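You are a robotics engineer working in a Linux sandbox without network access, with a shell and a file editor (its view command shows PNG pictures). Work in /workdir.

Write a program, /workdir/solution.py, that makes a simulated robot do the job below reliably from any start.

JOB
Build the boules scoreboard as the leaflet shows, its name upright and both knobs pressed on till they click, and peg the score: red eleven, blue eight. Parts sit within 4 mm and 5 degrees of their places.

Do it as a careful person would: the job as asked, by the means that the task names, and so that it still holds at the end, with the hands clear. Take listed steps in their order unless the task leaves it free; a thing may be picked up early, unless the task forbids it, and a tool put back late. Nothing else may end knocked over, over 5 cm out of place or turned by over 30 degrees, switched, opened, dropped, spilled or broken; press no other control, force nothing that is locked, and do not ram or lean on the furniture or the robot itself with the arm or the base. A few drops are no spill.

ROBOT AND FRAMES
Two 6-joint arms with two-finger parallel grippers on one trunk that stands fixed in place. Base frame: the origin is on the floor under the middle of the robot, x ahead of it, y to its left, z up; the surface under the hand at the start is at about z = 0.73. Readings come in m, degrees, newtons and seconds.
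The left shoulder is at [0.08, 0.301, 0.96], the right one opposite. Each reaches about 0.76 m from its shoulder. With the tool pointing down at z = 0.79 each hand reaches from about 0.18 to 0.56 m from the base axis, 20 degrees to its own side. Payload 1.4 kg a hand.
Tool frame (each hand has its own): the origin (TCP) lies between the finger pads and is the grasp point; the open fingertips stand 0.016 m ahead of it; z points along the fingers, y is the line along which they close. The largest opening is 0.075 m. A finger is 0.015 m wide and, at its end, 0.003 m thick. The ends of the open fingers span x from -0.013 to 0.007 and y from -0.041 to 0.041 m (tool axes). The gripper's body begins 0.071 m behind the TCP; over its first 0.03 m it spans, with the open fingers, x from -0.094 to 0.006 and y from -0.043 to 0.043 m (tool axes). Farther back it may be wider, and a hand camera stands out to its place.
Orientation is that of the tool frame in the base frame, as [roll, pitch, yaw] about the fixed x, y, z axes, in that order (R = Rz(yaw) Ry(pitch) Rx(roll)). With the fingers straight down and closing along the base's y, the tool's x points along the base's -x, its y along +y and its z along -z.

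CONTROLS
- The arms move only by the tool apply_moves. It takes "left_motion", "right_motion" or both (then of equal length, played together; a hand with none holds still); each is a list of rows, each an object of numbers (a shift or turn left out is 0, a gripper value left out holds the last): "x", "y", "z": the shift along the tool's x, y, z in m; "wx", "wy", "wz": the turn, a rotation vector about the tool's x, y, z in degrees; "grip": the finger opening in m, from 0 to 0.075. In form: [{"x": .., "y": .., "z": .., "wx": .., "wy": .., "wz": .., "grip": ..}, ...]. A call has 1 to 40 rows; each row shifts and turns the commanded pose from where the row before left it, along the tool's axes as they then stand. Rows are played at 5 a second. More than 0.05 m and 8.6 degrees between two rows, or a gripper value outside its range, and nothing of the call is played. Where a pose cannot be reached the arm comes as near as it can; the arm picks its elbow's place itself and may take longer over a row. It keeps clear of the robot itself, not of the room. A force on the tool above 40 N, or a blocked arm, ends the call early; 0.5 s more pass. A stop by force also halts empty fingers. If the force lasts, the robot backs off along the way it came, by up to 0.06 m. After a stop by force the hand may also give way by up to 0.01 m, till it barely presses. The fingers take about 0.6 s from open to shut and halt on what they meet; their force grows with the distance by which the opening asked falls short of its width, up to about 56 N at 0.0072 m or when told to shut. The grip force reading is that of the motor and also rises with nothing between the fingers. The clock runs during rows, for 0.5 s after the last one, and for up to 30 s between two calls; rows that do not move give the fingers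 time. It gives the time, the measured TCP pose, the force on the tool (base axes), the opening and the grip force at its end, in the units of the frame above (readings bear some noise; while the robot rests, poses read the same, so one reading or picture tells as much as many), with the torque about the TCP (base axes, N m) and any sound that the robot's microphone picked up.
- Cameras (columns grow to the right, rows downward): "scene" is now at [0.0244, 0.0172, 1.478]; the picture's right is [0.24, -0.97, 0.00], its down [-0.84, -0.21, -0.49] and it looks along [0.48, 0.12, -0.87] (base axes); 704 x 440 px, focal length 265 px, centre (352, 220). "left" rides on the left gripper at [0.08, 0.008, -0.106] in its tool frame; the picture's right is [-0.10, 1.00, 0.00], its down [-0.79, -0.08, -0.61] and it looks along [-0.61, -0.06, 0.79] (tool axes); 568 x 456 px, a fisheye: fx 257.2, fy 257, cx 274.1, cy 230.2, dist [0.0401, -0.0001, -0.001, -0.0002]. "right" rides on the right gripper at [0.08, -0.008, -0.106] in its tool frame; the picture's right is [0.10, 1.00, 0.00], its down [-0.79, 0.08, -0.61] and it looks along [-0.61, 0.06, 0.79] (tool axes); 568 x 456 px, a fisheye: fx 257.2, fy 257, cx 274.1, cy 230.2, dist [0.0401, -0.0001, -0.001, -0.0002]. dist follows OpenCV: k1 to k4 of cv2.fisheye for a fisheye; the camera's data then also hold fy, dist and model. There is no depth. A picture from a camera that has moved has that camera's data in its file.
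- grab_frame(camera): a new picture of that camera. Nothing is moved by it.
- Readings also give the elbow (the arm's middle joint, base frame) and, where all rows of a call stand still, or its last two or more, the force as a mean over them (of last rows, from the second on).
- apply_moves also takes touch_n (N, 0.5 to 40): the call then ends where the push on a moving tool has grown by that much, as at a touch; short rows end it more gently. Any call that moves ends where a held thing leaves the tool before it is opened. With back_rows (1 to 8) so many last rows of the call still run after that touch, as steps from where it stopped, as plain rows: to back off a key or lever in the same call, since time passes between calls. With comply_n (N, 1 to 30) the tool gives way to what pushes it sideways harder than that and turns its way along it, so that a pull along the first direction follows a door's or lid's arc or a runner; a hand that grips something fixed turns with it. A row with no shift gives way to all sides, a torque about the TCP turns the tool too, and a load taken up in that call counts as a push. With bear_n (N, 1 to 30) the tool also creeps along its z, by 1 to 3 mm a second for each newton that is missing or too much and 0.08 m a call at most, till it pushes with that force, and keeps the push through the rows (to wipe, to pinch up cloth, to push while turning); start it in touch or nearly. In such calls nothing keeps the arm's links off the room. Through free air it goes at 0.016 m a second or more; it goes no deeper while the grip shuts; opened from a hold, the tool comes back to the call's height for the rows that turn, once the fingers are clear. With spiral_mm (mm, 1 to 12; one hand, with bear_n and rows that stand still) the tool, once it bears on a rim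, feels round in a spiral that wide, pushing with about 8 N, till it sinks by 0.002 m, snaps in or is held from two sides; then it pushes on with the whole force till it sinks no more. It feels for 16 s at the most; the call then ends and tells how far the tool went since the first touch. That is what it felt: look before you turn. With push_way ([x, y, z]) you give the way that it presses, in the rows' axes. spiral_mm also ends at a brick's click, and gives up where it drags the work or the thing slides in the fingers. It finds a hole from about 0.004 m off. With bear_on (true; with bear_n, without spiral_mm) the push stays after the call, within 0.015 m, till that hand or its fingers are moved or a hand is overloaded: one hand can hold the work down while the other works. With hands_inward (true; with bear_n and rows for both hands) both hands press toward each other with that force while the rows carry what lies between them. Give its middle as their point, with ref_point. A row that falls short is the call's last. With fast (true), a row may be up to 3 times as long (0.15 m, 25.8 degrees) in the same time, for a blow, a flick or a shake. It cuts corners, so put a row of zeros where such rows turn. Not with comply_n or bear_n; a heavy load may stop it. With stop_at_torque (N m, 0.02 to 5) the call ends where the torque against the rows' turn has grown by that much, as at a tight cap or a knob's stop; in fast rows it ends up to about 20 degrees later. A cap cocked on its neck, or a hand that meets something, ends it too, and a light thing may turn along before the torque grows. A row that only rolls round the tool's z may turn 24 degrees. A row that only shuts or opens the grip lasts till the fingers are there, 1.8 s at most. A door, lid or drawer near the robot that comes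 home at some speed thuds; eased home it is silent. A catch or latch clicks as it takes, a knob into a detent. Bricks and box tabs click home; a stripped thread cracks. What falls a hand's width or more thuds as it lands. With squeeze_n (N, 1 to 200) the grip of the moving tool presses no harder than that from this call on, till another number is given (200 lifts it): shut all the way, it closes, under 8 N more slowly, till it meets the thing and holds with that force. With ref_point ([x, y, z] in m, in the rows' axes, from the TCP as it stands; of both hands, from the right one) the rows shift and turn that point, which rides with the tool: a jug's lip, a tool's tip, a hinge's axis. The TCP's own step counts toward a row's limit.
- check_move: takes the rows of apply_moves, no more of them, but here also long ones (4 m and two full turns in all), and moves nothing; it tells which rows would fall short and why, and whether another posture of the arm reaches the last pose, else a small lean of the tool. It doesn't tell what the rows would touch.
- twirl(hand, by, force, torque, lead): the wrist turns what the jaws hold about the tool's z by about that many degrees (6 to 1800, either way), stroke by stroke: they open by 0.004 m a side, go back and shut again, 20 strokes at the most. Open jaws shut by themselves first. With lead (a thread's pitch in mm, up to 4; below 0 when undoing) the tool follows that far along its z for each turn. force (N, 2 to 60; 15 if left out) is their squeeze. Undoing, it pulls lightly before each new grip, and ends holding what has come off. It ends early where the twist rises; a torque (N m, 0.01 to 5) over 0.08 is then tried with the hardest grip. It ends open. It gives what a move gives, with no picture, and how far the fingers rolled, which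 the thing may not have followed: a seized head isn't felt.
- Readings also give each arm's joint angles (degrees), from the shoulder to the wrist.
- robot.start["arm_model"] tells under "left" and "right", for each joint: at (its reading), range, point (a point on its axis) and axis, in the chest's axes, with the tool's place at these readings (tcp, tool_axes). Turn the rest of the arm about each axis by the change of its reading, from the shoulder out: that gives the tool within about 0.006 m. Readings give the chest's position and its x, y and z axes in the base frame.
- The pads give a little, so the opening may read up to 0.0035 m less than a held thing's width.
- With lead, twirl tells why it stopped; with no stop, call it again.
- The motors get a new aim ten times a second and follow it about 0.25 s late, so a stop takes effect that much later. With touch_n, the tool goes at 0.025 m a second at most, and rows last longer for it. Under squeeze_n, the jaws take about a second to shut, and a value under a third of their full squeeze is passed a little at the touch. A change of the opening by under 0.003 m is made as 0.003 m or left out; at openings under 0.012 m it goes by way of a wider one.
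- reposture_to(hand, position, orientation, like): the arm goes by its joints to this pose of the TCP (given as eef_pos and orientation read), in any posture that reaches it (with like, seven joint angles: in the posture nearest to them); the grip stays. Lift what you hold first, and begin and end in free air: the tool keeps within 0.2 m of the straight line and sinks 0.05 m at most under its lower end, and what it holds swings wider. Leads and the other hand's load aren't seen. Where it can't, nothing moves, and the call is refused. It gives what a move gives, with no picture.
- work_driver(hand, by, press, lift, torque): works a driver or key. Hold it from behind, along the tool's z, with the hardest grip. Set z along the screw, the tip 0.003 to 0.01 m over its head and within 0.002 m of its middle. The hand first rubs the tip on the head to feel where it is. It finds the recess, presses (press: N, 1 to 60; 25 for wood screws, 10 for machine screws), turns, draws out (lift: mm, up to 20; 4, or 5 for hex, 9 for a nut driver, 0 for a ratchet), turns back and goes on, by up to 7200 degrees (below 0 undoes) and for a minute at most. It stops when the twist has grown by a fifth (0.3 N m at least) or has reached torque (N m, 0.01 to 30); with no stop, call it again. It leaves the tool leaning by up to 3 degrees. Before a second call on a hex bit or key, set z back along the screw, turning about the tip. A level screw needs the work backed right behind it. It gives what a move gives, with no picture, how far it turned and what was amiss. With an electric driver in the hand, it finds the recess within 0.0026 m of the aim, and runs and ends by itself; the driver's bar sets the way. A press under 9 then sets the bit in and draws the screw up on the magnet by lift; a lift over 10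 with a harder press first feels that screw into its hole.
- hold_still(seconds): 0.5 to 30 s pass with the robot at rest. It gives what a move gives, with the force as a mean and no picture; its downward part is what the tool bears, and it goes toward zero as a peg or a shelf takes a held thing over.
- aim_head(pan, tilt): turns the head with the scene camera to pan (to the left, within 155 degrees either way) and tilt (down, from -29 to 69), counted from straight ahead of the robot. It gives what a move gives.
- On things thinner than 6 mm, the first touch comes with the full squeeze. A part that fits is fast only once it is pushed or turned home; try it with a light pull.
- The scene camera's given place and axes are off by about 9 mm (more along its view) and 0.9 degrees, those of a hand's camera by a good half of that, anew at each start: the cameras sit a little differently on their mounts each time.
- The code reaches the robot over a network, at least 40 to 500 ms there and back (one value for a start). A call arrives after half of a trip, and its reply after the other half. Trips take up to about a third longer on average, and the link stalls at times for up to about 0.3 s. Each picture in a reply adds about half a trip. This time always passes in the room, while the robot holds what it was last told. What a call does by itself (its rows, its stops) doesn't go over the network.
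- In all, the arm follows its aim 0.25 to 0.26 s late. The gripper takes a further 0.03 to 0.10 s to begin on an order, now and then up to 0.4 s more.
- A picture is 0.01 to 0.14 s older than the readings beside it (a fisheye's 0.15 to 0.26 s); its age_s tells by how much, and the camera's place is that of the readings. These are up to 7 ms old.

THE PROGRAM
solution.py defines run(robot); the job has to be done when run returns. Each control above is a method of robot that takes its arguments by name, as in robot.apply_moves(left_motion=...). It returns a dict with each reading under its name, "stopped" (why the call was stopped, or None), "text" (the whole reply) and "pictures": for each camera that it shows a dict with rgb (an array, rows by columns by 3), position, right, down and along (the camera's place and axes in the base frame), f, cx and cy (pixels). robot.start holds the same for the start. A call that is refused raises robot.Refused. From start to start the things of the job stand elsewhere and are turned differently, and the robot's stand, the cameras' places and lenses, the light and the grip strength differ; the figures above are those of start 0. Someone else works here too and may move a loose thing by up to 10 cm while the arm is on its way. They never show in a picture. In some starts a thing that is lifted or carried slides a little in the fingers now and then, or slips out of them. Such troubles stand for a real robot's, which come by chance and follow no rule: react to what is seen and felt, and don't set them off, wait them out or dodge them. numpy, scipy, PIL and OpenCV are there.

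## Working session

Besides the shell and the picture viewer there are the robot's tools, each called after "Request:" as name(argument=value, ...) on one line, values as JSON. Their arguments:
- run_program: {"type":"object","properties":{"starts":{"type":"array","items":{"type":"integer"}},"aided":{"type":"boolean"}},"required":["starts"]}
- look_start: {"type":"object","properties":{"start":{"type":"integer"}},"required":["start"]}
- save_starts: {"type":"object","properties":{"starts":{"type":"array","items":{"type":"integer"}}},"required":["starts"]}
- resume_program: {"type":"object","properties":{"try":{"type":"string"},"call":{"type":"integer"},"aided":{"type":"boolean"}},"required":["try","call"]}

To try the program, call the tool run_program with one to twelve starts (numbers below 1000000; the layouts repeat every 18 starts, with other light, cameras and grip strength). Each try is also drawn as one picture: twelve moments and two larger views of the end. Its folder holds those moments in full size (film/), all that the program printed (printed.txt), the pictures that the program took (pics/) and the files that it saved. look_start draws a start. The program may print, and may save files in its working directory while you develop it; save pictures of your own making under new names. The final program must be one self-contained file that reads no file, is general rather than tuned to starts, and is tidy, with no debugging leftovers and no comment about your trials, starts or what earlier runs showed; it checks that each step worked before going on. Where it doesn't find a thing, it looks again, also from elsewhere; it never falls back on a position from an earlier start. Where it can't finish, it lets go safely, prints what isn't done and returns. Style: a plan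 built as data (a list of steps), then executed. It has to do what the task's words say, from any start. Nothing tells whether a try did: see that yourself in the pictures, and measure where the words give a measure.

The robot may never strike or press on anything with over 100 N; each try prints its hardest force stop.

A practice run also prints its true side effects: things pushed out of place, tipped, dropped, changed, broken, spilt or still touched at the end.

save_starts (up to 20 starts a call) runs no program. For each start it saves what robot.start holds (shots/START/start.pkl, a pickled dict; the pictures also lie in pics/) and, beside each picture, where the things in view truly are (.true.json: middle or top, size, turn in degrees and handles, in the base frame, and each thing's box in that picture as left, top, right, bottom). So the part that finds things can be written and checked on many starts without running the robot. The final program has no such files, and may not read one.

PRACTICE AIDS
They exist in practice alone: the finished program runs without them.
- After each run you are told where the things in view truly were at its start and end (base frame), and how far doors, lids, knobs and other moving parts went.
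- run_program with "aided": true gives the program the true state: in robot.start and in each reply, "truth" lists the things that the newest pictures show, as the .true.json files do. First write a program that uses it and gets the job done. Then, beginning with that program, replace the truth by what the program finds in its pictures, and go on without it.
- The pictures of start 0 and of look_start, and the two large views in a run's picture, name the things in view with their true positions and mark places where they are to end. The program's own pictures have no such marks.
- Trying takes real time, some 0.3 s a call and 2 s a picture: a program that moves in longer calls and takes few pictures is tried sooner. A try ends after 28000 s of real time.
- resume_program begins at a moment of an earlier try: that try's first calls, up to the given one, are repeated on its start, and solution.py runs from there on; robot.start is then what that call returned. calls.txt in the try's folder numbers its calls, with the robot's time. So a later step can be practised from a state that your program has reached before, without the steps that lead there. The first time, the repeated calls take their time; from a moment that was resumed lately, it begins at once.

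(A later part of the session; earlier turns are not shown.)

```bash
cd /workdir && cat src/g_grips.py
```

```text
# ---------------------------------------------------------------- the board, and grips that lead there

@dataclass
class Seat:
    """A part's place on the board."""
    pose: np.ndarray         # in the foot's frame
    bases: tuple = ()        # the parts that it goes into
    depth: float = 0.0       # how far it goes in
    tips: tuple = ((0, 0, 0),)       # the part's points that go in first
    sway: tuple = (0.8, 0.0)         # degrees of tilt and spin that help it in
    touch: float = 1.5       # newtons with which it feels for the hole
    way: tuple = (0, 0, -1)  # in the part's frame
    slides: tuple = (0.0,)   # how far short of its place it may be let go
    clicks: bool = False


def make_seats():
    """In the leaflet's order."""
    posts = {colour + " post": move(mortise(colour) * MM) for colour in SIDE}
    centre = sum(posts.values()) / 2
    seats = {"foot": Seat(np.eye(4), depth=0.02)}
    seats.update({name: Seat(pose, ("foot",), TENON * MM, [-TENON * MM * Z], (0.8, 1.5)) for name, pose in posts.items()})
    seats["slate"] = Seat(centre, tuple(posts), POST_HEIGHT * MM, [-0.041 * X, 0.041 * X], (0.3, 1.2), 1.0,
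                          slides=(0, 0.01, 0.02, 0.03, 0.045))
    seats["name bar"] = Seat(centre @ shift(z=POST_HEIGHT * MM), tuple(posts), 0.034, [-0.065 * X, 0.065 * X], (0.5, 0.8))
    for number, (name, pose) in zip(("first", "second"), posts.items()):
        seats[number + " knob"] = Seat(pose @ shift(z=(POST_HEIGHT + BAR_HEIGHT) * MM), (name,), 0.010, clicks=True)
    seats["chalk"] = Seat(move(np.r_[CHALK_HOLE, FOOT_TOP - 18] * MM), ("foot",), 0.018, touch=1.0)
    seats["jack"] = Seat(move(np.r_[RING, 41.5] * MM), ("foot",), 0.004, [-0.0145 * Z], touch=0.8)
    for number, colour, (name, pose) in zip(("first", "second"), SIDE, posts.items()):
        seats[number + " peg"] = Seat(pose @ move(score_hole(SCORE[colour]) * MM) @ LYING, (name,), 0.016, [0.016 * Z],
                                      touch=0.7, way=Z)
    return seats


SEATS = make_seats()
STANDOFF, LIFT, REGRASP = 0.045, 0.03, 5.0


class Stop:
    """Where a part is taken or left: its equally good poses, their ways out, and whether it is pressed there."""

    def __init__(self, kind, pose, out=LIFT * Z, slides=(0.0,), pressed=False):
        slides = np.repeat(slides, len(kind.twins))
        self.twins = np.resize(kind.twins, (len(slides), 4, 4))
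        self.poses = move(slides[:, None] * unit(out)) @ pose @ self.twins
        self.outs, self.slides, self.pressed = out - slides[:, None] * unit(out), slides, pressed
        self.things = None       # what stands round it, where that isn't what stands there now


def seat_stop(name, pose, slides=None):
    seat = SEATS[name]
    return Stop(KINDS[PARTS[name]], pose, -pose[:3, :3] @ seat.way * (seat.depth + 0.02), slides or seat.slides, seat.clicks)


@dataclass
class Leg:
    """One carry of a part: the grip is on the part turned by twin; it ends in one of a stop's poses."""
    arm: Arm
    grip: Grip
    twin: np.ndarray
    stop: Stop
    choice: int


class Transfer:
    """Finds the arm and grip that take a part to its goal, by way of free spots on the table where need be.

    Costs are kept in rows with a column for each arm and grip. Reserve keeps the joints so many more degrees off their limits.
    """

    def __init__(self, arms, body, things, reserve=0.0):
        self.arms, self.body, self.things = arms, body, [thing for thing in things if thing is not body]
        self.holder = next((arm for arm in arms if arm.load is body), None)
        grips = list(body.kind.grips) + ([Grip(self.holder.hold, self.holder.gap, 0.0)] if self.holder else [])
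        self.columns, self.grips = list(itertools.product(arms, grips)), np.array([grip.pose for grip in grips])
        self.gap = min(max(grip.width for grip in grips) + 2 * body.kind.spare, OPEN)
        self.spheres = hand_spheres(self.gap)
        bulky = self.spheres[self.spheres[:, 3] > 0.018]
        fits = distances(apply(self.grips, bulky[:, :3]), bulky[:, 3], blocks_of([(body.shape, np.eye(4))])) > 0.003
        self.fixed = np.tile([grip.cost if fit else np.inf for grip, fit in zip(grips, fits)], 2)
        self.shy = sum(np.concatenate([2 * (arm is failed) * ramp(apart(pose, self.grips)[1], 45, 0) for arm in arms])
                       for failed, pose in body.failures)
        # Limits are eased for a part in the hand, which never sits quite as it was planned.
        self.reserve, self.ease = (-2.0, 0.002) if self.holder else (reserve, 0.0)
        if self.holder:
            self.fixed[[len(grips) - 1, -1]] = np.inf

    def costs(self, stop, exact=True, wanted=None):
        """The cost of each column at a stop, and its best pose; only exact ones heed what is in the way."""
        tools, rows = stop.poses[:, None] @ self.grips, []
        outs = np.broadcast_to(stop.outs[:, None], tools[..., :3, 3].shape)
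        lowest = (tools[..., 2, :3] @ self.spheres[:, :3].T - self.spheres[:, 3]).min(-1) + tools[..., 2, 3]
        checks = [(0, 0), (0, 1), (1, 0), (0, 0.2), (0.4, 0), (0, 0.5)]
        for arm, some in zip(self.arms, np.ones((2, 1), bool) if wanted is None else wanted.reshape(2, -1)):
            live = (tools[..., 2, 2] < 0.35) & (lowest > TABLE - 0.0005 - self.ease) & some
            cost, space = np.zeros(live.shape), Space(arm, self.gap, stop.things or self.things)
            for back, out in checks if exact else checks[:2]:
                q = arm.angles(move(out * outs[live]) @ tools[live] @ shift(z=-back * STANDOFF))
                slack = arm.chain.slack(q) - self.reserve
                here = np.where(slack > 4, 2 * ramp(slack, 22, 4) + np.abs(q[:, 4] - 90) / 60 + np.abs(q[:, 5]) / 200, np.inf)
                k = np.isfinite(here)
                if stop.pressed and not back + out:
                    here[k] += 12 * ramp(arm.strength(q[k]), 28, 12)
                if exact and k.any():
                    gaps, freedom = space.gaps(q[k], tips_down=True), space.freedom(q[k]) - 0.001 * self.reserve
                    clear = (gaps > 0.001 - self.ease) & (freedom > 0)
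                    here[k] += np.where(clear, 2 * ramp(gaps, 0.012, 0) + ramp(freedom, 0.015, 0), np.inf)
                cost[live] = np.maximum(cost[live], here)
                live &= np.isfinite(cost)
            rows.append(np.where(live, cost + stop.slides[:, None] / 0.012, np.inf))
        return np.hstack(rows).min(0), np.hstack(rows).argmin(0)

    def source(self):
        """The cost of having the part in each column's grip, and the twin to take."""
        body = self.body
        if self.holder:
            held = [arm is self.holder and grip is self.columns[-1][1] for arm, grip in self.columns]
            return np.where(held, 0, np.inf), np.zeros(len(held), int)
        costs, twins = self.costs(seat_stop(body.name, body.pose, [0.0]) if body.seated else Stop(body.kind, body.pose))
        return costs + self.fixed + self.shy, twins

    def outlook(self, rough):
        """About the cost of having the part in each column's grip, after regrasps at spots with these rough costs."""
        held = self.source()[0]
        for _ in range(2 if len(rough) else 0):
            held = np.minimum(held, (rough + (rough + held).min(1, keepdims=True)).min(0) + self.fixed + REGRASP)
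        return held

    def plan(self, goal, spots, direct=True):
        """The next leg of the way; spots gives the free spots when they are needed."""
        (start, twins), (end, choices) = self.source(), self.costs(goal)
        stops, tables = [goal], [(end + self.shy, choices)]
        column, best = int(np.argmin(start + tables[0][0])), 0
        if not direct or (start + tables[0][0])[column] > REGRASP + 4:
            stops += spots()
            tables += [self.costs(stop, exact=False) for stop in stops[1:]]
            column, best = self._detour(start, stops, tables, direct)
        return Leg(*self.columns[column], self.body.kind.twins[twins[column]], stops[best], tables[best][1][column])

    def anywhere(self, spots):
        """The easiest leg to one of some spots."""
        start, twins = self.source()
        rough = [(start + self.costs(stop, False, np.isfinite(start))[0]).min() for stop in spots]
        for k in np.argsort(rough)[:60]:
            end, choices = self.costs(spots[k], True, np.isfinite(start))
            column = int(np.argmin(start + end))
            if np.isfinite((start + end)[column]):
                return Leg(*self.columns[column], self.body.kind.twins[twins[column]], spots[k], choices[column])
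        raise NoGrip("no grip moves the " + self.body.name)

    def _detour(self, start, stops, tables, direct):
        """The first column and stop of the cheapest way with up to three regrasps; stops get exact when they are chosen."""
        exact = {0}
        while True:
            C = np.array([table[0] for table in tables])
            levels = [np.r_[0, np.full(len(C) - 1, np.inf)]]
            for _ in range(3):
                onward = (C + levels[-1][:, None]).min(0)
                levels.append(np.r_[0, (C[1:] + onward + self.fixed).min(1) + REGRASP])
            entry, chain = start, []
            for level in levels[::-1]:
                totals = C + level[:, None] + entry
                totals[0] += 0 if direct or chain else np.inf
                stop, column = np.unravel_index(np.argmin(totals), totals.shape)
                if np.isinf(totals[stop, column]):
                    raise NoGrip("no grip takes the " + self.body.name + " to its place")
                chain.append((int(column), int(stop)))
                entry = C[stop] + self.fixed
                if stop == 0:
                    break
            rough = {stop for _, stop in chain} - exact
            if not rough:
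                return chain[0]
            for stop in rough:
                tables[stop] = self.costs(stops[stop])
            exact |= rough


@dataclass(eq=False)
class Ghost:
    """A shape where a thing is going to be."""
    shape: Shape
    pose: np.ndarray


WORK_ROOM = Shape().box((-150, -95, 0), (150, 110, 220))


class Table:
    """The stretch of table that the things stand on, and the board's site on it."""

    def __init__(self, world, random):
        self.world, self.random, self.site = world, random, None
        points = [apply(thing.pose, corners(*block))[:, :2] for thing in world.known() for block in thing.shape.blocks]
        self.bounds = ConvexHull(np.vstack(points)).equations

    def carries(self, body, poses):
        points = apply(poses, corners(*body.shape.blocks[0]))[..., :2]
        return (points @ self.bounds[:, :2].T + self.bounds[:, 2]).max((-1, -2)) < 0.02

    def fixtures(self):
        return [thing for thing in self.world.known() if not thing.kind.grips or thing.parent is self.world.things["holder"]]

    def loose(self):
        """The parts that lie on the table, but for the foot."""
        return [body for body in self.world.known() if body.kind.grips and body.parent is None and body.name != "foot"]

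    def standing(self, name, site):
        """What will stand round a part when its turn has come."""
        before = list(SEATS)[:list(SEATS).index(name)]
        return ([thing for thing in self.fixtures() if thing.name not in before + [name]]
                + [Ghost(KINDS[PARTS[other]].shape, site @ SEATS[other].pose) for other in before])

    def in_the_way(self, body, sites):
        """Whether a loose thing lies where the board is to be built; those that go in first may lie closer."""
        spheres = body.shape.spheres()
        centres = apply(inv(sites) @ body.pose, spheres[:, :3])
        shape, margin = (KINDS["foot"].shape, 0.025) if "post" in body.name else (WORK_ROOM, 0.0)
        return distances(centres, spheres[:, 3], blocks_of([(shape, np.eye(4))])) < margin

    def spots(self, body, count=240, things=None):
        """Free places to lay a part down in; the slate can't be taken up from the table."""
        if body.name == "slate":
            return []
        uniform = self.random.uniform
        poses = shift(uniform(0.1, 0.65, 6000), uniform(-0.5, 0.7, 6000), TABLE) @ turn(Z, uniform(0, 360, 6000)) @ body.kind.rests[0]
        poses = poses[self.carries(body, poses)]
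        others = [thing for thing in self.world.known() if thing is not body] if things is None else things
        if self.site is not None and body.name != "foot":
            others = others + [Ghost(KINDS["foot"].shape if "post" in body.name else WORK_ROOM, self.site)]
        return [Stop(body.kind, pose) for pose in poses[~self.world.crowded(body, poses, 0.035, others)][:count]]

    def choose_site(self):
        """Where all parts go in most easily, and the fewest have to be moved; the foot's own place is the first site."""
        things, fixtures = self.world.things, self.fixtures()
        x, y, yaw = grid(np.arange(0.34, 0.54, 0.02), np.arange(-0.2, 0.55, 0.025), np.arange(-150, 10, 10))
        sites = shift(x, y, TABLE) @ turn(Z, yaw)
        sites = sites[self.carries(things["foot"], sites) & ~self.world.crowded(things["foot"], sites, 0.04, fixtures)]
        sites = np.concatenate([[at_rest(things["foot"], things["foot"].pose)], sites])
        moving = REGRASP * (sum(self.in_the_way(body, sites) for body in self.loose()) + (np.arange(len(sites)) > 0))
        transfers = {name: Transfer(self.world.arms, things[name], fixtures, 3.0) for name in SEATS}
        rough = {name: np.array([transfers[name].costs(stop, False)[0] for stop in self.spots(things[name], 60, fixtures)]) for name in SEATS}
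        outlooks = {name: transfers[name].outlook(rough[name]) for name in SEATS}

        def cost(name, site, exact):
            transfer, outlook = transfers[name], outlooks[name]
            transfer.things = self.standing(name, site)
            if exact and not (things[name] in self.loose() and self.in_the_way(things[name], site)):
                outlook = transfer.outlook(rough[name])
            goal = seat_stop(name, site @ SEATS[name].pose)
            return min((transfer.costs(goal, exact, np.isfinite(outlook))[0] + outlook).min(), 60)

        totals, order = moving, ["slate", "red post", "blue post", "foot"]
        for names, keep in ((order[:1], 500), (order[1:], 200), ([name for name in SEATS if name not in order], 200)):
            totals = totals + [sum(cost(name, site, False) for name in names) for site in sites]
            best = np.argsort(totals)[:keep]
            sites, totals, moving = sites[best], totals[best], moving[best]
        # What a site turns out to cost more than was thought, its neighbours will too.
        exact, least = np.zeros(len(sites), bool), totals[0]
        while not exact[np.argmin(totals)] and (exact.sum() < 12 or totals[exact].min() > least + 45) and exact.sum() < 40:
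            k = np.argmin(totals)
            distance, degrees = apart(sites, sites[k])
            more = moving[k] + sum(cost(name, sites[k], True) for name in SEATS) - totals[k]
            totals = totals + min(more, 25) * np.exp(-(distance / 0.04) ** 2 - (degrees / 20) ** 2) * ~exact
            totals[k] += max(more - 25, 0)
            exact[k] = True
        self.site = sites[np.argmin(np.where(exact, totals, np.inf))]
```

```bash
cd /workdir && cat src/e_arms.py
```

```text
# ---------------------------------------------------------------- the arms

def read_pose(reply, hand):
    T = move(reply[hand + "_eef_pos"])
    T[:3, :3] = Rotation.from_euler("xyz", reply[hand + "_orientation"], degrees=True).as_matrix()
    return T


def hand_spheres(gap):
    """Spheres round the fingers, the palm and the camera, in the tool's frame."""
    rows = []
    for (z, far, thick), side in itertools.product(FINGER_PROFILE, (-1, 1)):
        rows += [(x, side * (gap / MM + thick) / 2, z, thick / 2) for x in np.linspace(far + thick / 2, 8 - thick / 2, 3)]
    rows += [(x, y, -85, 25) for x in (-73, -43, -13) for y in (-23, 0, 23)]
    rows += [(-44, 0, z, 38) for z in (-125, -155, -185)]
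    rows += [(x, 0, -122, 19) for x in (5, 30, 55)] + [(86, y, -117, 21) for y in (-7, 7)]
    return np.array(rows) * MM


class Arm:
    """An arm with its hand and camera. Each joint is a spring with friction, so its command has to lead it."""
    STIFFNESS = np.array([1.4, 1.4, 1.4, 0.175, 0.175, 0.175])      # N m a degree
    FRICTION = np.array([0.2, 0.3, 0.32, 0.33, 0.3, 0.28])          # degrees
    MOST_LEAD = np.array([7.3, 12.2, 12.2])

    def __init__(self, kalman, start, hand):
        self.hand, self.chain = hand, Chain(start, hand)
        self.order = self.chain.angles(read_pose(start, hand))
        self.trim, self.burden, self.grip = np.zeros(6), 0.0, None
        self.joints = Joints(kalman, self.chain, self.order)
        self.jitter = Frame(kalman, self.joints)
        self.tool = Frame(kalman, self.jitter, covariance=spread(0.8, 0.25))
        mount = CAMERA_MOUNTS[hand]
        self.camera = Frame(kalman, self.tool, mount, spread((5, 2.5, 5), 0.35, inv(mount)))
        self.jaws = Body(kalman, "jaws", Kind(jaw_shape(hand), "dark", [], SAME))
        self.jaws.parent, self.load = self.tool, None
        self.read(start)

    def read(self, reply):
        self.joints.read(self.chain.angles(read_pose(reply, self.hand)))
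        self.jitter.settle(self.joints, np.eye(4), spread(0.12, 0.04))
        self.gap = reply[self.hand + "_finger_gap"]

    @property
    def q(self):
        return self.joints.true

    @property
    def hold(self):
        """The tool's pose on its load; a foot that has drooped in the fingers comes level again as it is set down."""
        return self.grip if self.load.kind is KINDS["foot"] else inv(self.load.rel)

    def angles(self, T):
        """True joint angles for true poses of the tool."""
        return self.chain.angles(move(-self.joints.values[:3]) @ T @ inv(self.tool.rel))

    def pose(self, q):
        return move(self.joints.values[:3]) @ self.chain.pose(q) @ self.tool.rel

    def polar(self, outward, radius, z, lean, roll=0.0):
        """Joint angles for a place round the arm's base, turned outward from straight ahead."""
        return self.angles(shift(*self.chain.base[:2]) @ turn(Z, -self.chain.side * outward) @ shift(radius, 0, z)
                           @ hand_axes(0, lean, roll))

    def spheres(self, q, hand, as_read=False):
        """Centres and radii along the arm, from the shoulder to the given spheres of the hand."""
        shoulder, elbow, end, wrist, tool = self.chain.links(q + (self.joints.q - self.q) * as_read)
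        parts = [(shoulder, [(0, 0, z, 0.052) for z in np.linspace(0, self.chain.upper, 6)]),
                 (elbow, [(x, 0, 0, 0.05) for x in np.linspace(0.05, self.chain.fore, 5)]),
                 (end, [(self.chain.neck, 0, z, 0.038) for z in (0.025, 0.065)]), (tool, hand)]
        centres = np.concatenate([apply(T, np.array(rows)[:, :3]) for T, rows in parts], -2)
        return centres + self.joints.values[:3] * (not as_read), np.concatenate([np.array(rows)[:, 3] for _, rows in parts])

    def solids(self):
        """What of the arm can hide things from a camera."""
        shoulder, elbow, end, _, _ = move(self.joints.values[:3]) @ np.array(self.chain.links(self.q))
        return ([(LIMB, shoulder @ turn(Y, -90)), (LIMB, elbow), (WRIST, end), (PALM, self.tool.pose)]
                + [(shape, self.tool.pose @ shift(y=side * self.gap / 2)) for side, shape in FINGERS.items()])

    def strain(self, q, force, point):
        """The leads at which the joints press with a force at a point of the tool."""
        lever = self.chain.pose(q)[:3, :3] @ point
        return np.degrees(self.chain.jacobian(q)).T @ np.r_[force, np.cross(lever, force)] / self.STIFFNESS

    def strength(self, q):
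        """The newtons with which the tool can press down before the elbow or the wrist counts as blocked."""
        _, elbow, end, wrist, tool = self.chain.links(q)
        levers = [np.abs(np.cross(tool[..., :3, 3] - T[..., :3, 3], T[..., :3, axis])[..., 2]) + 1e-3
                  for T, axis in ((elbow, 1), (end, 1), (wrist, 2))]
        return (self.MOST_LEAD * self.STIFFNESS[2:5] / np.stack(levers, -1)).min(-1)

    def bias(self, q):
        """The leads that hold the arm and its load still."""
        return self.trim + (self.strain(q, self.burden * Z, self.load.rel[:3] @ np.r_[self.load.shape.middle, 1]) if self.load else 0)

    def friction(self, q):
        """The shoulder's grows with the weight that it holds out."""
        return self.FRICTION * (1 + np.eye(6)[1] * ramp(q[1], -20, 100) * 2.2)

    def orders(self, path, rubs=True):
        """The commands that make the joints follow a path of true angles."""
        orders, last = [], self.joints.q
        way = np.clip((self.order - last - self.bias(self.q)) / self.friction(last), -1, 1) * rubs
        for true in path:
            q = self.joints.reading_for(true)
            moves = np.abs(q - last) > 0.025
            way, last = np.where(moves, np.sign(q - last) * rubs, way), np.where(moves, q, last)
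            orders.append(last + way * self.friction(q) + self.bias(true))
        return np.array(orders)

    def rows(self, orders):
        """Rows for commands, with the command that each one leads to; long steps are split."""
        rows, last = [], self.order
        for order in np.clip(orders, self.chain.low + 0.3, self.chain.high - 0.3):
            distance, degrees = apart(self.chain.pose(last), self.chain.pose(order))
            for q in np.linspace(last, order, 2 + int(max(distance / 0.046, degrees / 8)))[1:]:
                step, last = untwist(inv(self.chain.pose(last)) @ self.chain.pose(q)), q
                rows.append((dict(zip(("x", "y", "z", "wx", "wy", "wz"), np.r_[step[:3], np.degrees(step[3:])].tolist())), q))
        return rows


# ---------------------------------------------------------------- the table as it is known

LOOSE = spread((12, 12, 0.2), (0.1, 0.1, 12))
NUDGED = spread((4, 4, 0.1), (0.05, 0.05, 4))
LAID = spread((2, 2, 0.2), (0.1, 0.1, 2))
LEVELS = TABLE + np.array([0, FOOT_TOP * MM])


def at_rest(body, pose):
    """The nearest pose in which a thing lies still; a round thing is spun about its axis to suit."""
    if body.kind is KINDS["jack"]:
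        pose = move(pose[:3, 3])
    elif body.kind.twins is ROUND and abs(pose[2, 2]) < 0.9:
        pose = pose @ turn(Z, heading(pose[2, :2]) + 90)
    rest = max(body.kind.rests, key=lambda rest: rest[2, :3] @ pose[2, :3])
    R, middle = (pose @ inv(rest))[:3, :3], apply(pose, body.shape.middle)
    level = min(LEVELS[:1 + body.tumbled], key=lambda level: abs(level + apply(rest, body.shape.middle)[2] - middle[2]))
    return shift(*middle[:2], level) @ turn(Z, heading(R[:2, 0] + (R[1, 1], -R[0, 1]))) @ rest


def on_table(pose, covariance):
    """A covariance in the table's axes, in those of a pose."""
    R = np.kron(np.eye(2), pose[:3, :3].T)
    return R @ covariance @ R.T


def in_pads(grip, mm, degrees):
    """The covariance of a held thing that slides and swivels between the pads by about so much."""
    return adjoint(grip) @ spread((mm, 0.15 * mm, mm), (0.15 * degrees, degrees, 0.15 * degrees)) @ adjoint(grip).T


class World:
    """The robot's link, its cameras and all things on the table."""

    def __init__(self, robot):
        self.robot, self.kalman, self.whites, self.clicks = robot, Filter(), {}, 0
        self.arms = [Arm(self.kalman, robot.start, hand) for hand in HANDS]
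        self.cameras = {arm.hand: arm.camera for arm in self.arms}
        self.cameras["scene"] = Frame(self.kalman, None, Picture(robot.start["pictures"]["scene"]).given, spread((6, 6, 9), 0.7))
        self.things = {name: Body(self.kalman, name, KINDS[kind]) for name, kind in PARTS.items()}
        for name, place in IN_HOLDER.items():
            self.things[name].settle(self.things["holder"], move(np.array(place) * MM), spread((1, 0.6, 0.4), (1, 0.5, 0.5)))
        for hand in HANDS:
            self.track(View(self, self.cameras[hand], robot.start["pictures"][hand]))

    def known(self):
        return [body for body in self.things.values() if body.known]

    def family(self, body):
        return [body] + [other for other in self.things.values() if other is not body and other.rides_on(body)]

    def call(self, control, **arguments):
        try:
            reply = getattr(self.robot, control)(**arguments)
        except self.robot.Refused as refusal:
            raise Trouble(str(refusal)) from refusal
        for arm in self.arms:
            arm.read(reply)
        self.clicks += any(word in str(reply.get("heard")) for word in ("snap", "click"))
        return reply

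    def hides(self, eye, points, but=()):
        solids = [(body.shape, body.pose, 0.0005) for body in self.known() if body not in but]
        solids += [(shape, T, 0.0015) for shape, T in [(TRUNK, np.eye(4))] + self.arms[0].solids() + self.arms[1].solids()]
        hidden = np.zeros(len(points), bool)
        for shape, T, grow in solids:
            T = inv(T)
            hidden |= shape.hides(apply(T, eye), apply(T, points), grow)
        return hidden

    def look(self, *cameras):
        """New pictures, with all known things matched in them."""
        self.call("hold_still", seconds=0.5)
        pictures = [self.robot.grab_frame(camera=camera)["pictures"][camera] for camera in cameras]
        views = [View(self, self.cameras[camera], data) for camera, data in zip(cameras, pictures)]
        for body in self.things.values():
            body.fits = []
        for view in views:
            self.track(view)
        return views

    def track(self, view):
        for arm in self.arms:
            if view.camera is arm.camera and arm.gap > OPEN - 0.001 and not arm.load:
                self._follow(view, arm.jaws)
        # The clearest things come first, since each one tells better where the camera is.
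        fits = [(view.fit(body), body) for body in self.known()]
        for _, body in sorted([pair for pair in fits if pair[0]], key=lambda pair: -pair[0].merit):
            self._follow(view, body)

    def _follow(self, view, body):
        fit = view.fit(body)
        if fit is None or fit.length < 20:
            return
        for shifted in self._leeways(body):
            if fit.length > 50 and (fit.quality < 0.55 or fit.surprise > 20):
                other = view.fit(body, shifted)
                if other and other.quality > max(fit.quality + 0.1 * (fit.surprise <= 20) - 0.02, 0.5) and other.surprise < 16:
                    body.loosen(shifted)
                    fit = other
        body.fits.append(fit)
        if fit.quality > GOOD - 0.07 and fit.surprise < 30:
            trust = 0.05 if body.kind is KINDS["leaflet"] else float(ramp(fit.quality, 0.25, 0.6))
            self.kalman.update(view.coupling(body), trust * fit.H, trust * fit.b)

    def _leeways(self, body):
        """Ever wider ways in which a thing may have shifted unseen."""
        if not body.known:
            return []
        if body.parent is None:
            return [on_table(body.pose, NUDGED)]
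        if isinstance(body.parent, Body):
            return [spread(1.5, 2)]
        return [in_pads(inv(body.rel), 4 * scale, 7 * scale) for scale in ([1] if body.kind is KINDS["knob"] else [1, 2.5])]

    def lay(self, body, pose, covariance):
        """Takes a thing to lie loose in a pose, with a covariance in the table's axes."""
        body.settle(None, pose, on_table(pose, covariance))

    def merit(self, body):
        """Above 0 where the newest pictures showed it where it is thought to be, and 0 if they couldn't show it."""
        return sum(fit.merit for fit in body.fits if fit.length > 25)

    def _seeds(self, view, body, rest, level, near):
        """Poses on a level where the picture has the thing's stuff in the thing's size."""
        pitch = 0.003
        outline = apply(rest, corners(*body.shape.blocks[0]))
        half, height = np.abs(outline[:, :2]).max(0), 0.7 * outline[:, 2].max() + 0.3 * outline[:, 2].min()
        x, y = np.meshgrid(np.arange(0.0, 0.9, pitch), np.arange(-0.55, 0.85, pitch))
        points = np.dstack([x, y, np.full(x.shape, level + height)])
        pixels = view.pixels(points)
        stuff, plain, dark = (sample(view.picture.likeness(cue), pixels) for cue in (body.kind.cue, "plain", "dark"))
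        if body.kind.cue in SHADES:
            disc = cv2.getStructuringElement(cv2.MORPH_ELLIPSE, (2 * int(half.min() / pitch) + 11,) * 2)
            stuff = np.minimum(cv2.morphologyEx(stuff, cv2.MORPH_TOPHAT, disc), 1) * np.maximum(plain, 0.5)
        elif body.kind.cue == "brown":
            stuff *= ramp(dark, 0.5, 1.5)
        u, v = np.meshgrid(*[span(norm(half) + 0.012, pitch)] * 2)
        yaws = np.arange(0, 180, 15) if half.max() > 0.02 else np.zeros(1)
        scores = []
        for yaw in np.radians(yaws):
            out = np.maximum(np.abs(u * math.cos(yaw) + v * math.sin(yaw)) - half[0], np.abs(v * math.cos(yaw) - u * math.sin(yaw)) - half[1])
            inside, rim = out < -0.001, (out > 0.003) & (out < 0.012)
            scores.append(cv2.filter2D(stuff, -1, inside / inside.sum() - rim / rim.sum()) * cv2.filter2D(plain + 0.5, -1, rim / rim.sum()))
        best = np.max(scores, 0) * view.picture.shows(pixels) * (np.hypot(x - near[0], y - near[1]) < near[2])
        size = 2 * int(max(half.min(), 0.012) / pitch) + 1
        rows, columns = np.nonzero((best == cv2.dilate(best, np.ones((size, size)))) & (best > 0.15))
        spots = points[rows, columns]
        reach = np.min([norm(spots[:, :2] - arm.chain.base[:2], axis=1) for arm in self.arms], 0)
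        borne = (np.abs(apply(inv(self.things["foot"].pose), spots)[:, :2]) < (0.112, 0.054)).all(1) | (level == TABLE)
        free = borne & view.sees(spots, self.family(body)) & (reach < 0.7 + 0.2 * (not body.kind.grips)) & ((spots[:, 0] > 0.17) | (np.abs(spots[:, 1]) > 0.45))
        ways = (0, 180) if len(yaws) > 1 else (0,) if abs(rest[2, 2]) > 0.9 else range(0, 360, 60)
        return [shift(spots[k, 0], spots[k, 1], level) @ turn(Z, yaws[np.argmax(scores, 0)[rows[k], columns[k]]] + way) @ rest
                for k in np.argsort(-best[rows, columns] * free)[:min(free.sum(), 8 if len(ways) == 1 else 4)] for way in ways]

    def best_guess(self, body, views, guesses, loose=False):
        """The pose that the pictures speak for most, or None; each guess has a view, a pose and a covariance."""
        family, found = self.family(body), []
        before = body.parent, body.rel, [member.known for member in family]
        body.parent = None
        for member in family:
            member.known = True
        for view, pose, covariance in guesses:
            body.rel = pose
            fit = view.match(body, pose, covariance)
            if fit and fit.quality > GOOD - 0.07:
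                body.rel = pose @ twist(fit.shift)
                if not (loose and self.crowded(body, body.rel, -0.004)):
                    fits = [other.match(member, member.pose, spread(1.5, 1)) for other in views for member in family]
                    found.append((sum(fit.merit for fit in fits if fit), body.rel))
        body.parent, body.rel = before[:2]
        for member, known in zip(family, before[2]):
            member.known = known
        merit, pose = max(found, key=lambda pair: pair[0], default=(0, None))
        return pose if merit > 0.05 * (norm(np.ptp(body.shape.blocks[0], axis=0)) / MM) ** 0.65 else None

    def adopt(self, body, views):
        """Follows a thing that was found anew."""
        for member in self.family(body):
            member.known, member.fits = True, []
        for member, view in itertools.product(self.family(body), views):
            self._follow(view, member)

    def search(self, body, views, near=(0.4, 0.1, 1.0)):
        """Looks for a thing lying loose near a place (x, y, radius); whether it was found."""
        size = norm(np.ptp(body.shape.blocks[0], axis=0))
        wide = spread((5, 5, 0.2), (0.1, 0.1, 20)) if size < 0.06 else LOOSE
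        rests = body.kind.rests if body.tumbled else body.kind.rests[:1]
        levels = LEVELS[:1 + (body.tumbled and size < 0.08)]
        guesses = [(view, pose, on_table(pose, wide)) for view, rest, level in itertools.product(views, rests, levels)
                   for pose in self._seeds(view, body, rest, level, near)]
        pose = self.best_guess(body, views, guesses, loose=True)
        if pose is not None:
            self.lay(body, pose, LOOSE if size > 0.2 else spread((8, 8, 0.2), (0.5, 0.5, 10)))
            self.adopt(body, views)
        return pose is not None

    def spot(self, body, views, parent, poses, covariance):
        """Looks for a thing in some poses on another; whether it was found."""
        pose = self.best_guess(body, views, [(view, pose, covariance) for view in views for pose in poses])
        if pose is not None:
            body.settle(parent, inv(parent.pose) @ pose, covariance)
            self.adopt(body, views)
        return pose is not None

    def crowded(self, body, poses, margin, others=None):
        """Whether a thing in these poses comes nearer than a margin to others."""
        spheres = body.shape.spheres()
        others = [other for other in self.known() if not other.rides_on(body)] if others is None else others
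        blocks = [(other.pose, *block) for other in others for block in other.shape.blocks]
        return distances(apply(poses, spheres[:, :3]), spheres[:, 3], blocks) < margin


def distances(centres, radii, blocks):
    """For each set of spheres, the least gap to any of the blocks (pose, low, high), up to 5 cm."""
    points, sizes = centres.reshape(-1, 3), np.broadcast_to(radii, centres.shape[:-1]).ravel()
    gaps = np.full(len(points), 0.05)
    for T, low, high in blocks:
        middle, half = apply(T, (low + high) / 2), (high - low) / 2
        extent = np.abs(T[:3, :3]) @ half + 0.05
        k = np.nonzero(points[:, 2] - sizes < middle[2] + extent[2])[0]
        k = k[(np.abs(points[k, :2] - middle[:2]) - sizes[k, None] < extent[:2]).all(1)]
        if len(k):
            out = np.abs((points[k] - middle) @ T[:3, :3]) - half
            gaps[k] = np.minimum(gaps[k], norm(np.maximum(out, 0), axis=1) + np.minimum(out.max(1), 0) - sizes[k])
    return gaps.reshape(centres.shape[:-1]).min(-1)
```

```bash
cd /workdir && cat src/f_paths.py dev/fake.py
```

```text
# ---------------------------------------------------------------- paths and moves

STRIDE = np.array([7, 7, 6, 4, 3, 2]) * MM      # about how far a degree of each joint moves the hand


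def blocks_of(solids, grow=0.0):
    return [(T, low - grow, high + grow) for shape, T in solids for low, high in shape.blocks]


class Space:
    """What an arm has to keep clear of: the table, some things, the robot and perhaps the other arm."""

    def __init__(self, arm, gap, things, other=None, load=None):
        self.arm, self.spheres = arm, hand_spheres(gap)
        if load:
            spheres = load.shape.spheres()
            self.spheres = np.vstack([self.spheres, np.c_[apply(load.rel, spheres[:, :3]), 1.2 * spheres[:, 3]]])
        self.blocks = blocks_of([(thing.shape, thing.pose) for thing in things]) + blocks_of(other.solids() if other else [], 0.012)

    def gaps(self, q, tips_down=False):
        """The least gaps to the things and the table; with tips_down the fingers may just touch the table."""
        centres, radii = self.arm.spheres(q, self.spheres)
        heights = centres[..., 2] - radii - TABLE
        if tips_down:
            heights[(radii < 0.006) & (heights > -0.0005)] = 1.0
        radii = radii + 0.003 * (radii > 0.018)
        return np.minimum(heights.min(-1) - 0.003, distances(centres, radii, self.blocks))

    def freedom(self, q):
        """Above 0 where the arm is off its joints' limits, the trunk and itself."""
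        centres, radii = self.arm.spheres(q, hand_spheres(OPEN)[::2], as_read=True)
        trunk = distances(centres[..., 8:, :], radii[8:], blocks_of([(TRUNK, np.eye(4))]))
        own = norm(centres[..., 11:, None, :] - centres[..., None, :5, :], axis=-1) - radii[11:, None] - radii[:5]
        limits = self.arm.chain.slack(q + self.arm.joints.q - self.arm.q)
        return np.minimum(np.minimum(trunk - 0.008, own.min((-1, -2)) - 0.004), (limits - 2) * 0.003)

    def excess(self, q, margin):
        return np.minimum(self.gaps(q) - margin, self.freedom(q))

    def _waypoints(self, ends, count, random):
        """Joint angles near the ends and between them: some with the hand shifted, some with the arm drawn in."""
        q = ends[0] + np.clip(random.uniform(-0.4, 1.4, (count, 1)), 0, 1) * (ends[1] - ends[0])
        sizes, normal, uniform = random.uniform(0.05, 1, (count, 1)), random.normal, random.uniform
        steps = normal(size=(count, 3)) * 0.05 + uniform(0, 0.25, (count, 1)) * Z
        shifted = self.arm.angles(move(sizes * steps) @ self.arm.pose(q) @ move(-sizes * uniform(0, 0.15, (count, 1)) * Z))
        tucked = np.c_[q[:, 0], uniform(-30, 10, count), uniform(70, 120, count), uniform(20, 70, count), np.full(count, 90), q[:, 5]]
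        return np.vstack([shifted, q + sizes * (tucked - q)]) + np.tile(sizes, (2, 1)) * normal(size=(2 * count, 6)) * (5, 3, 3, 8, 10, 12)

    def route(self, start, goal, random):
        """The corners of a clear way in joint angles, with the widest of some margins that there is a way for."""
        ends = np.array([start, goal])

        def length(*way):
            return norm(np.diff(way, axis=0) * STRIDE, axis=1).sum() + 0.05 * len(way)

        def clear(a, b):
            q = np.linspace(a, b, int(norm((b - a) * STRIDE) / 0.008) + 2)
            # Where an end is tight, the way has to widen from there.
            needed = (tight + 0.15 * norm((q[:, None] - ends) * STRIDE, axis=-1)).min(1)
            return (self.excess(q, margin) > np.minimum(needed, 0)).all()

        def cut(way):
            far = next((k for k in range(len(way) - 1, 1, -1) if clear(way[0], way[k])), 1)
            return way if len(way) < 3 else way[:1] + cut(way[far:])

        for margin, count in ((0.025, 50), (0.015, 80), (0.008, 250)):
            tight = self.excess(ends, margin) - 0.002
            if clear(start, goal):
                return ends
            nodes, trees, found = self._waypoints(ends, count, random), ([[start]], [[goal]]), []
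            for node in random.permutation(nodes[self.excess(nodes, margin) > 0]):
                ways = [next((way + [node] for way in sorted(tree, key=lambda way: length(way[-1], node))[:2] if clear(way[-1], node)), None)
                        for tree in trees]
                if all(ways):
                    found.append(cut(ways[0] + ways[1][-2::-1]))
                    if len(found) == 5:
                        break
                else:
                    for tree, way in zip(trees, ways):
                        tree += [way] if way else []
            if found:
                return min(found, key=lambda way: length(*way))
        raise NoWay("no clear way")


def eased(distance, degrees, pace):
    """The shares of a way that start and end gently; pace 1 is the fastest."""
    count = math.ceil(max(distance / 0.036, degrees / 6.2, 1e-6) / pace * math.pi / 2 + 0.5)
    return (1 - np.cos(np.linspace(0, math.pi, count + 1)[1:])) / 2


class Mover:
    """Moves the arms through the world."""

    def __init__(self, world):
        self.world, self.random = world, np.random.default_rng(1)

    def other(self, arm):
        return self.world.arms[arm is self.world.arms[0]]

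    def space(self, arm):
        return Space(arm, arm.gap, [thing for thing in self.world.known() if thing is not arm.load], self.other(arm), arm.load)

    def play(self, arm, orders):
        """Sends commands to an arm; the last reply."""
        steps = arm.rows(orders)
        for k in range(0, len(steps), 40):
            rows, orders = zip(*steps[k:k + 40])
            reply = self.world.call("apply_moves", **{arm.hand + "_motion": list(rows)})
            arm.order = orders[-1]
            if reply["stopped"] or "out of reach" in reply["text"]:
                arm.order = arm.joints.q
                raise Trouble(reply["stopped"] or "out of reach")
        return reply

    def fingers(self, arm, gap, **options):
        reply = self.world.call("apply_moves", **{arm.hand + "_motion": [{"grip": float(min(gap, OPEN))}]}, **options)
        if reply["stopped"] or "out of reach" in reply["text"]:
            arm.order = arm.joints.q
        return reply

    def travel(self, arm, goal):
        """Goes to joint angles round all that is in the way."""
        if norm((goal - arm.q) * STRIDE) < 0.012:
            return
        pace = 1.0 if not arm.load else 0.4 if arm.load.kind is KINDS["foot"] else 0.65
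        ends, path = self.space(arm).route(arm.q, goal, self.random), []
        for a, b in zip(ends, ends[1:]):
            poses = arm.pose(np.linspace(a, b, 11))
            path += [a + (b - a) * share for share in eased(*10 * np.max(apart(poses[1:], poses[:-1]), 1), pace)]
        arm.trim = np.zeros(6)
        self.play(arm, arm.orders(path))

    def straight(self, arm, pose, pace):
        path = arm.angles(between(arm.tool.pose, pose, eased(*apart(arm.tool.pose, pose), pace)))
        if arm.chain.slack(path).min() < -4:
            raise Trouble("out of reach")
        return path

    def glide(self, arm, pose, pace=0.25):
        """Goes straight to a pose of the tool."""
        self.play(arm, arm.orders(self.straight(arm, pose, pace)))

    def approach(self, arm, pose, tolerance):
        """Glides to a pose, and drives on those joints that friction has left short."""
        ways = np.sign(arm.angles(pose) - arm.q)
        self.glide(arm, pose)
        for _ in range(3):
            if apart(pose, arm.tool.pose)[0] < tolerance:
                break
            errors = np.clip(arm.angles(pose) - arm.q, -1, 1)
            arm.trim, ways = arm.trim + 0.6 * errors * (np.sign(errors) == ways), np.sign(errors)
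            self.glide(arm, pose)

    def settle(self, arm, pose, tolerance, way, point=(0, 0, 0)):
        """Lines a point of the tool up with a pose along a way, in free air; a dying tremble frees the joints of their friction."""
        tremble = np.linspace(3, 0, 12)[:, None] * (-1) ** np.arange(12)[:, None] * arm.friction(arm.q)
        for gain in (0.7, 0.5, 0.3):
            miss = apply(pose, point) - apply(arm.tool.pose, point)
            if norm(miss - 0.6 * (miss @ way) * way) < tolerance and apart(pose, arm.tool.pose)[1] < 0.3 + 0.3 * tolerance / MM:
                break
            orders = arm.orders(self.straight(arm, pose, 0.25), rubs=False)
            self.play(arm, np.vstack([orders, orders[-1] + tremble]))
            arm.trim = arm.trim + gain * np.clip(arm.angles(pose) - arm.q, -2, 2)

    def stir(self, arm, pose, point, way, force, radius, sway):
        """Bears on a point of the tool along a way, while it circles round its place and the tool sways about it (degrees: tilt, spin)."""
        time = np.arange(24) + self.random.uniform(0, 100)
        swell = np.interp(np.arange(24), [0, 14, 20, 23], [0.4, 1, 1, 0.2])
        centre, sideways = apply(pose, point), circle(way, 1)[0]
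        offsets, tilts = (turn(way, time * rate)[:, :3, :3] @ sideways * swell[:, None] for rate in (45, -33))
        spins = swell * np.sin(time * 1.25)
        sways = np.array([twist(np.r_[0, 0, 0, np.radians(sway[0] * tilt + sway[1] * spin * way)]) for tilt, spin in zip(tilts, spins)])
        path = arm.angles(move(centre + radius * offsets) @ sways @ move(-centre) @ pose)
        self.play(arm, arm.orders(path) + ramp(np.arange(1, 25), 0, 4)[:, None] * arm.strain(path[0], force * way, point))

    def relax(self, arm, force=0 * Z):
        """Lets whatever the hand touches take its load, and presses on it with no more than a force."""
        arm.burden = 0.0
        order = arm.joints.q + arm.trim + arm.strain(arm.q, force, np.zeros(3))
        self.play(arm, np.linspace(arm.order, order, 3 + int(np.abs(arm.order - order).max() / 3))[1:])

    def park(self, arm):
        self.travel(arm, arm.polar(80, 0.2, 0.99, 10))

    def viewpoints(self, arm, point, distance, space):
        """Joint angles at which an arm's camera has a point in clear view past its fingers, and the camera's poses."""
        count, uniform = 2500, self.random.uniform
        axes = hand_axes(heading(point - arm.chain.base) + uniform(-60, 60, count), uniform(-25, 85, count), uniform(-70, 70, count))
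        sight = unit(np.c_[uniform(-0.4, 0.4, count), uniform(-0.65, -0.1, count), np.ones(count)]) * distance * uniform(0.8, 1.6, (count, 1))
        q = arm.angles(move(point) @ axes @ move(-apply(arm.camera.rel, sight)))
        q = q[arm.chain.slack(q) > 6]
        q = q[space.excess(q, 0.03) > 0]
        return q, arm.pose(q) @ arm.camera.rel

    def observe(self, arm, points, across, avoid=(), thing=None):
        """Brings an arm's camera to see some points, looking across the line of sight from another place; whether it could."""
        space, centre = self.space(arm), np.mean(points, 0)
        space.blocks += blocks_of(avoid, 0.005)
        q, cameras = self.viewpoints(arm, centre, 0.17 + 0.4 * norm(points[-1] - points[0]), space)
        seen, eyes = apply(inv(cameras), points), cameras[:, :3, 3]
        sights = unit(centre - eyes)
        scores = ramp(angle(seen, Z), 46, 36).min(1) * ramp(seen[..., 1] / seen[..., 2], 0.3, 0).min(1) / norm(seen, axis=-1).max(1)
        scores *= (norm(np.cross(sights, unit(centre - across)), axis=1) + 0.4) * ramp(-sights[:, 2], -0.3, 0.35) * ramp(-sights[:, 2], 1.4, 0.7)
        probes = np.vstack([point + 0.008 * circle(Z, 6) + 0.004 * Z for point in points])
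        best = np.argsort(-scores)[:60]
        scores = [scores[k] * (0.1 + np.mean(~self.world.hides(eyes[k], probes, [self.other(arm).load, thing]))) for k in best]
        for k in best[np.argsort(scores)[::-1][:3]]:
            try:
                self.travel(arm, q[k])
                return True
            except NoWay:
                continue
        return False
"""A kinematic stand-in: perfect arms, no pictures. Tests the planning."""
from w import *
import traceback
class FakeRobot:
    class Refused(Exception): pass
    def __init__(s,start):
        s.start=start; s.cmd={h:read_pose(start,h) for h in HANDS}; s.gap={h:OPEN for h in HANDS}; s.width=0; s.t=0
    def reply(s):
        r={'stopped':None,'text':'','clock':s.t}
        for h in HANDS:
            r[h+'_eef_pos']=s.cmd[h][:3,3]; r[h+'_orientation']=Rotation.from_matrix(s.cmd[h][:3,:3]).as_euler('xyz',degrees=True); r[h+'_finger_gap']=s.gap[h]; r[h+'_gripper_force']=0; r[h+'_force']=np.zeros(3)
        return r
    def apply_moves(s,**k):
        for h in HANDS:
            for row in k.get(h+'_motion',[]):
                v=[row.get(n,0) for n in ('x','y','z','wx','wy','wz')]
                assert norm(v[:3])<=0.05 and norm(v[3:])<=8.6, v
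                s.cmd[h]=s.cmd[h]@twist(np.r_[v[:3],np.radians(v[3:])]); s.t+=0.2
                if 'grip' in row: s.gap[h]=row['grip'] or s.width
        s.t+=0.5
        return s.reply()
    def hold_still(s,seconds): s.t+=seconds; return s.reply()
def fake_job(i,jog=None):
    w=ideal(i); r=FakeRobot(w.robot.start); w.robot=r; Arm.FRICTION=np.full(6,1e-6); Arm.strain=lambda *a:np.zeros(6)
    job=Job(w); job.log=[]
    for a in w.arms: a.read(r.reply())
    if not w.things['leaflet'].known: w.things['leaflet'].rel=shift(0.7,0.25,.73)@turn(Z,-90)@shift(y=-.096); w.things['leaflet'].known=True
    def look(*c,**k):
        r.t+=1; job.looks+=len(c)
        for b in w.known(): b.fits=[Fit(0,0,0,1,100,0)]
        return []
    job.looks=0; job.look=look
    take=job.take
    def take2(body,leg): r.width=leg.grip.width; job.log.append(body.name[0]+body.name.split()[-1][:2]+':'+leg.arm.hand[0]); return take(body,leg)
    job.take=take2
    def enter(f): job.glide(f.arm,f.aim(f.short)); return True
    job.enter=enter; job.press=lambda f:(setattr(w,'clicks',w.clicks+1),job.log.append('%.0fN'%f.arm.strength(f.arm.q)))
    return job
def site(job,i):
    f='/tmp/site%d.pkl'%i
    if os.path.exists(f) and not os.environ.get('SITE'): job.table.site=pickle.load(open(f,'rb'))
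    else: job.table.choose_site(); pickle.dump(job.table.site,open(f,'wb'))
    job.random=job.table.random=np.random.default_rng(2)
_route=Space.route
def route(s,a,b,r):
    try: return _route(s,a,b,r)
    except NoWay:
        E=np.array([a,b]); print('noway',s.arm.hand,E.round(),s.arm.pose(E)[:,:3,3],'gaps',s.gaps(E),'free',s.freedom(E),flush=True); globals().update(NW=(s,a,b)); raise
Space.route=route
def go(i):
    job=fake_job(i); w=job.world; t0=time.time(); out=''
    try:
        for a in w.arms:
            job.play(a,a.orders(np.linspace(a.q,a.polar(-a.chain.side*heading(a.tool.pose[:3,3]-a.chain.base),0.2,0.99,10),20))); job.park(a)
        job.table=Table(w,job.random); site(job,i); S=job.table.site; out+='(%.2f %.2f) %.0f %.0fs '%(*S[:2,3],heading(S[:3,0]),time.time()-t0)
        if os.environ.get('JOG'):
            n=np.random.default_rng(int(os.environ['JOG'])+i).normal(size=3); job.table.site=S@shift(*n[:2]*0.005)@turn(Z,n[2]*2)
        left=execute(job,PLAN); job.stand_down()
        if left: out+=' FAIL '+left[0].words
    except Trouble as e: out+=' FAIL %r in %s '%(e,[f.name for f in traceback.extract_tb(e.__traceback__)][1:])
    return '%d: %s n=%d %s | robot %.0fs pics %d cpu %.0fs'%(i,out,len(job.log),' '.join(job.log),w.robot.t,job.looks,time.time()-t0)
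if __name__=='__main__':
    from multiprocessing import Pool
    for o in Pool(2).imap(go,[int(a) for a in sys.argv[1:]] or range(18)): print(o,flush=True)
```

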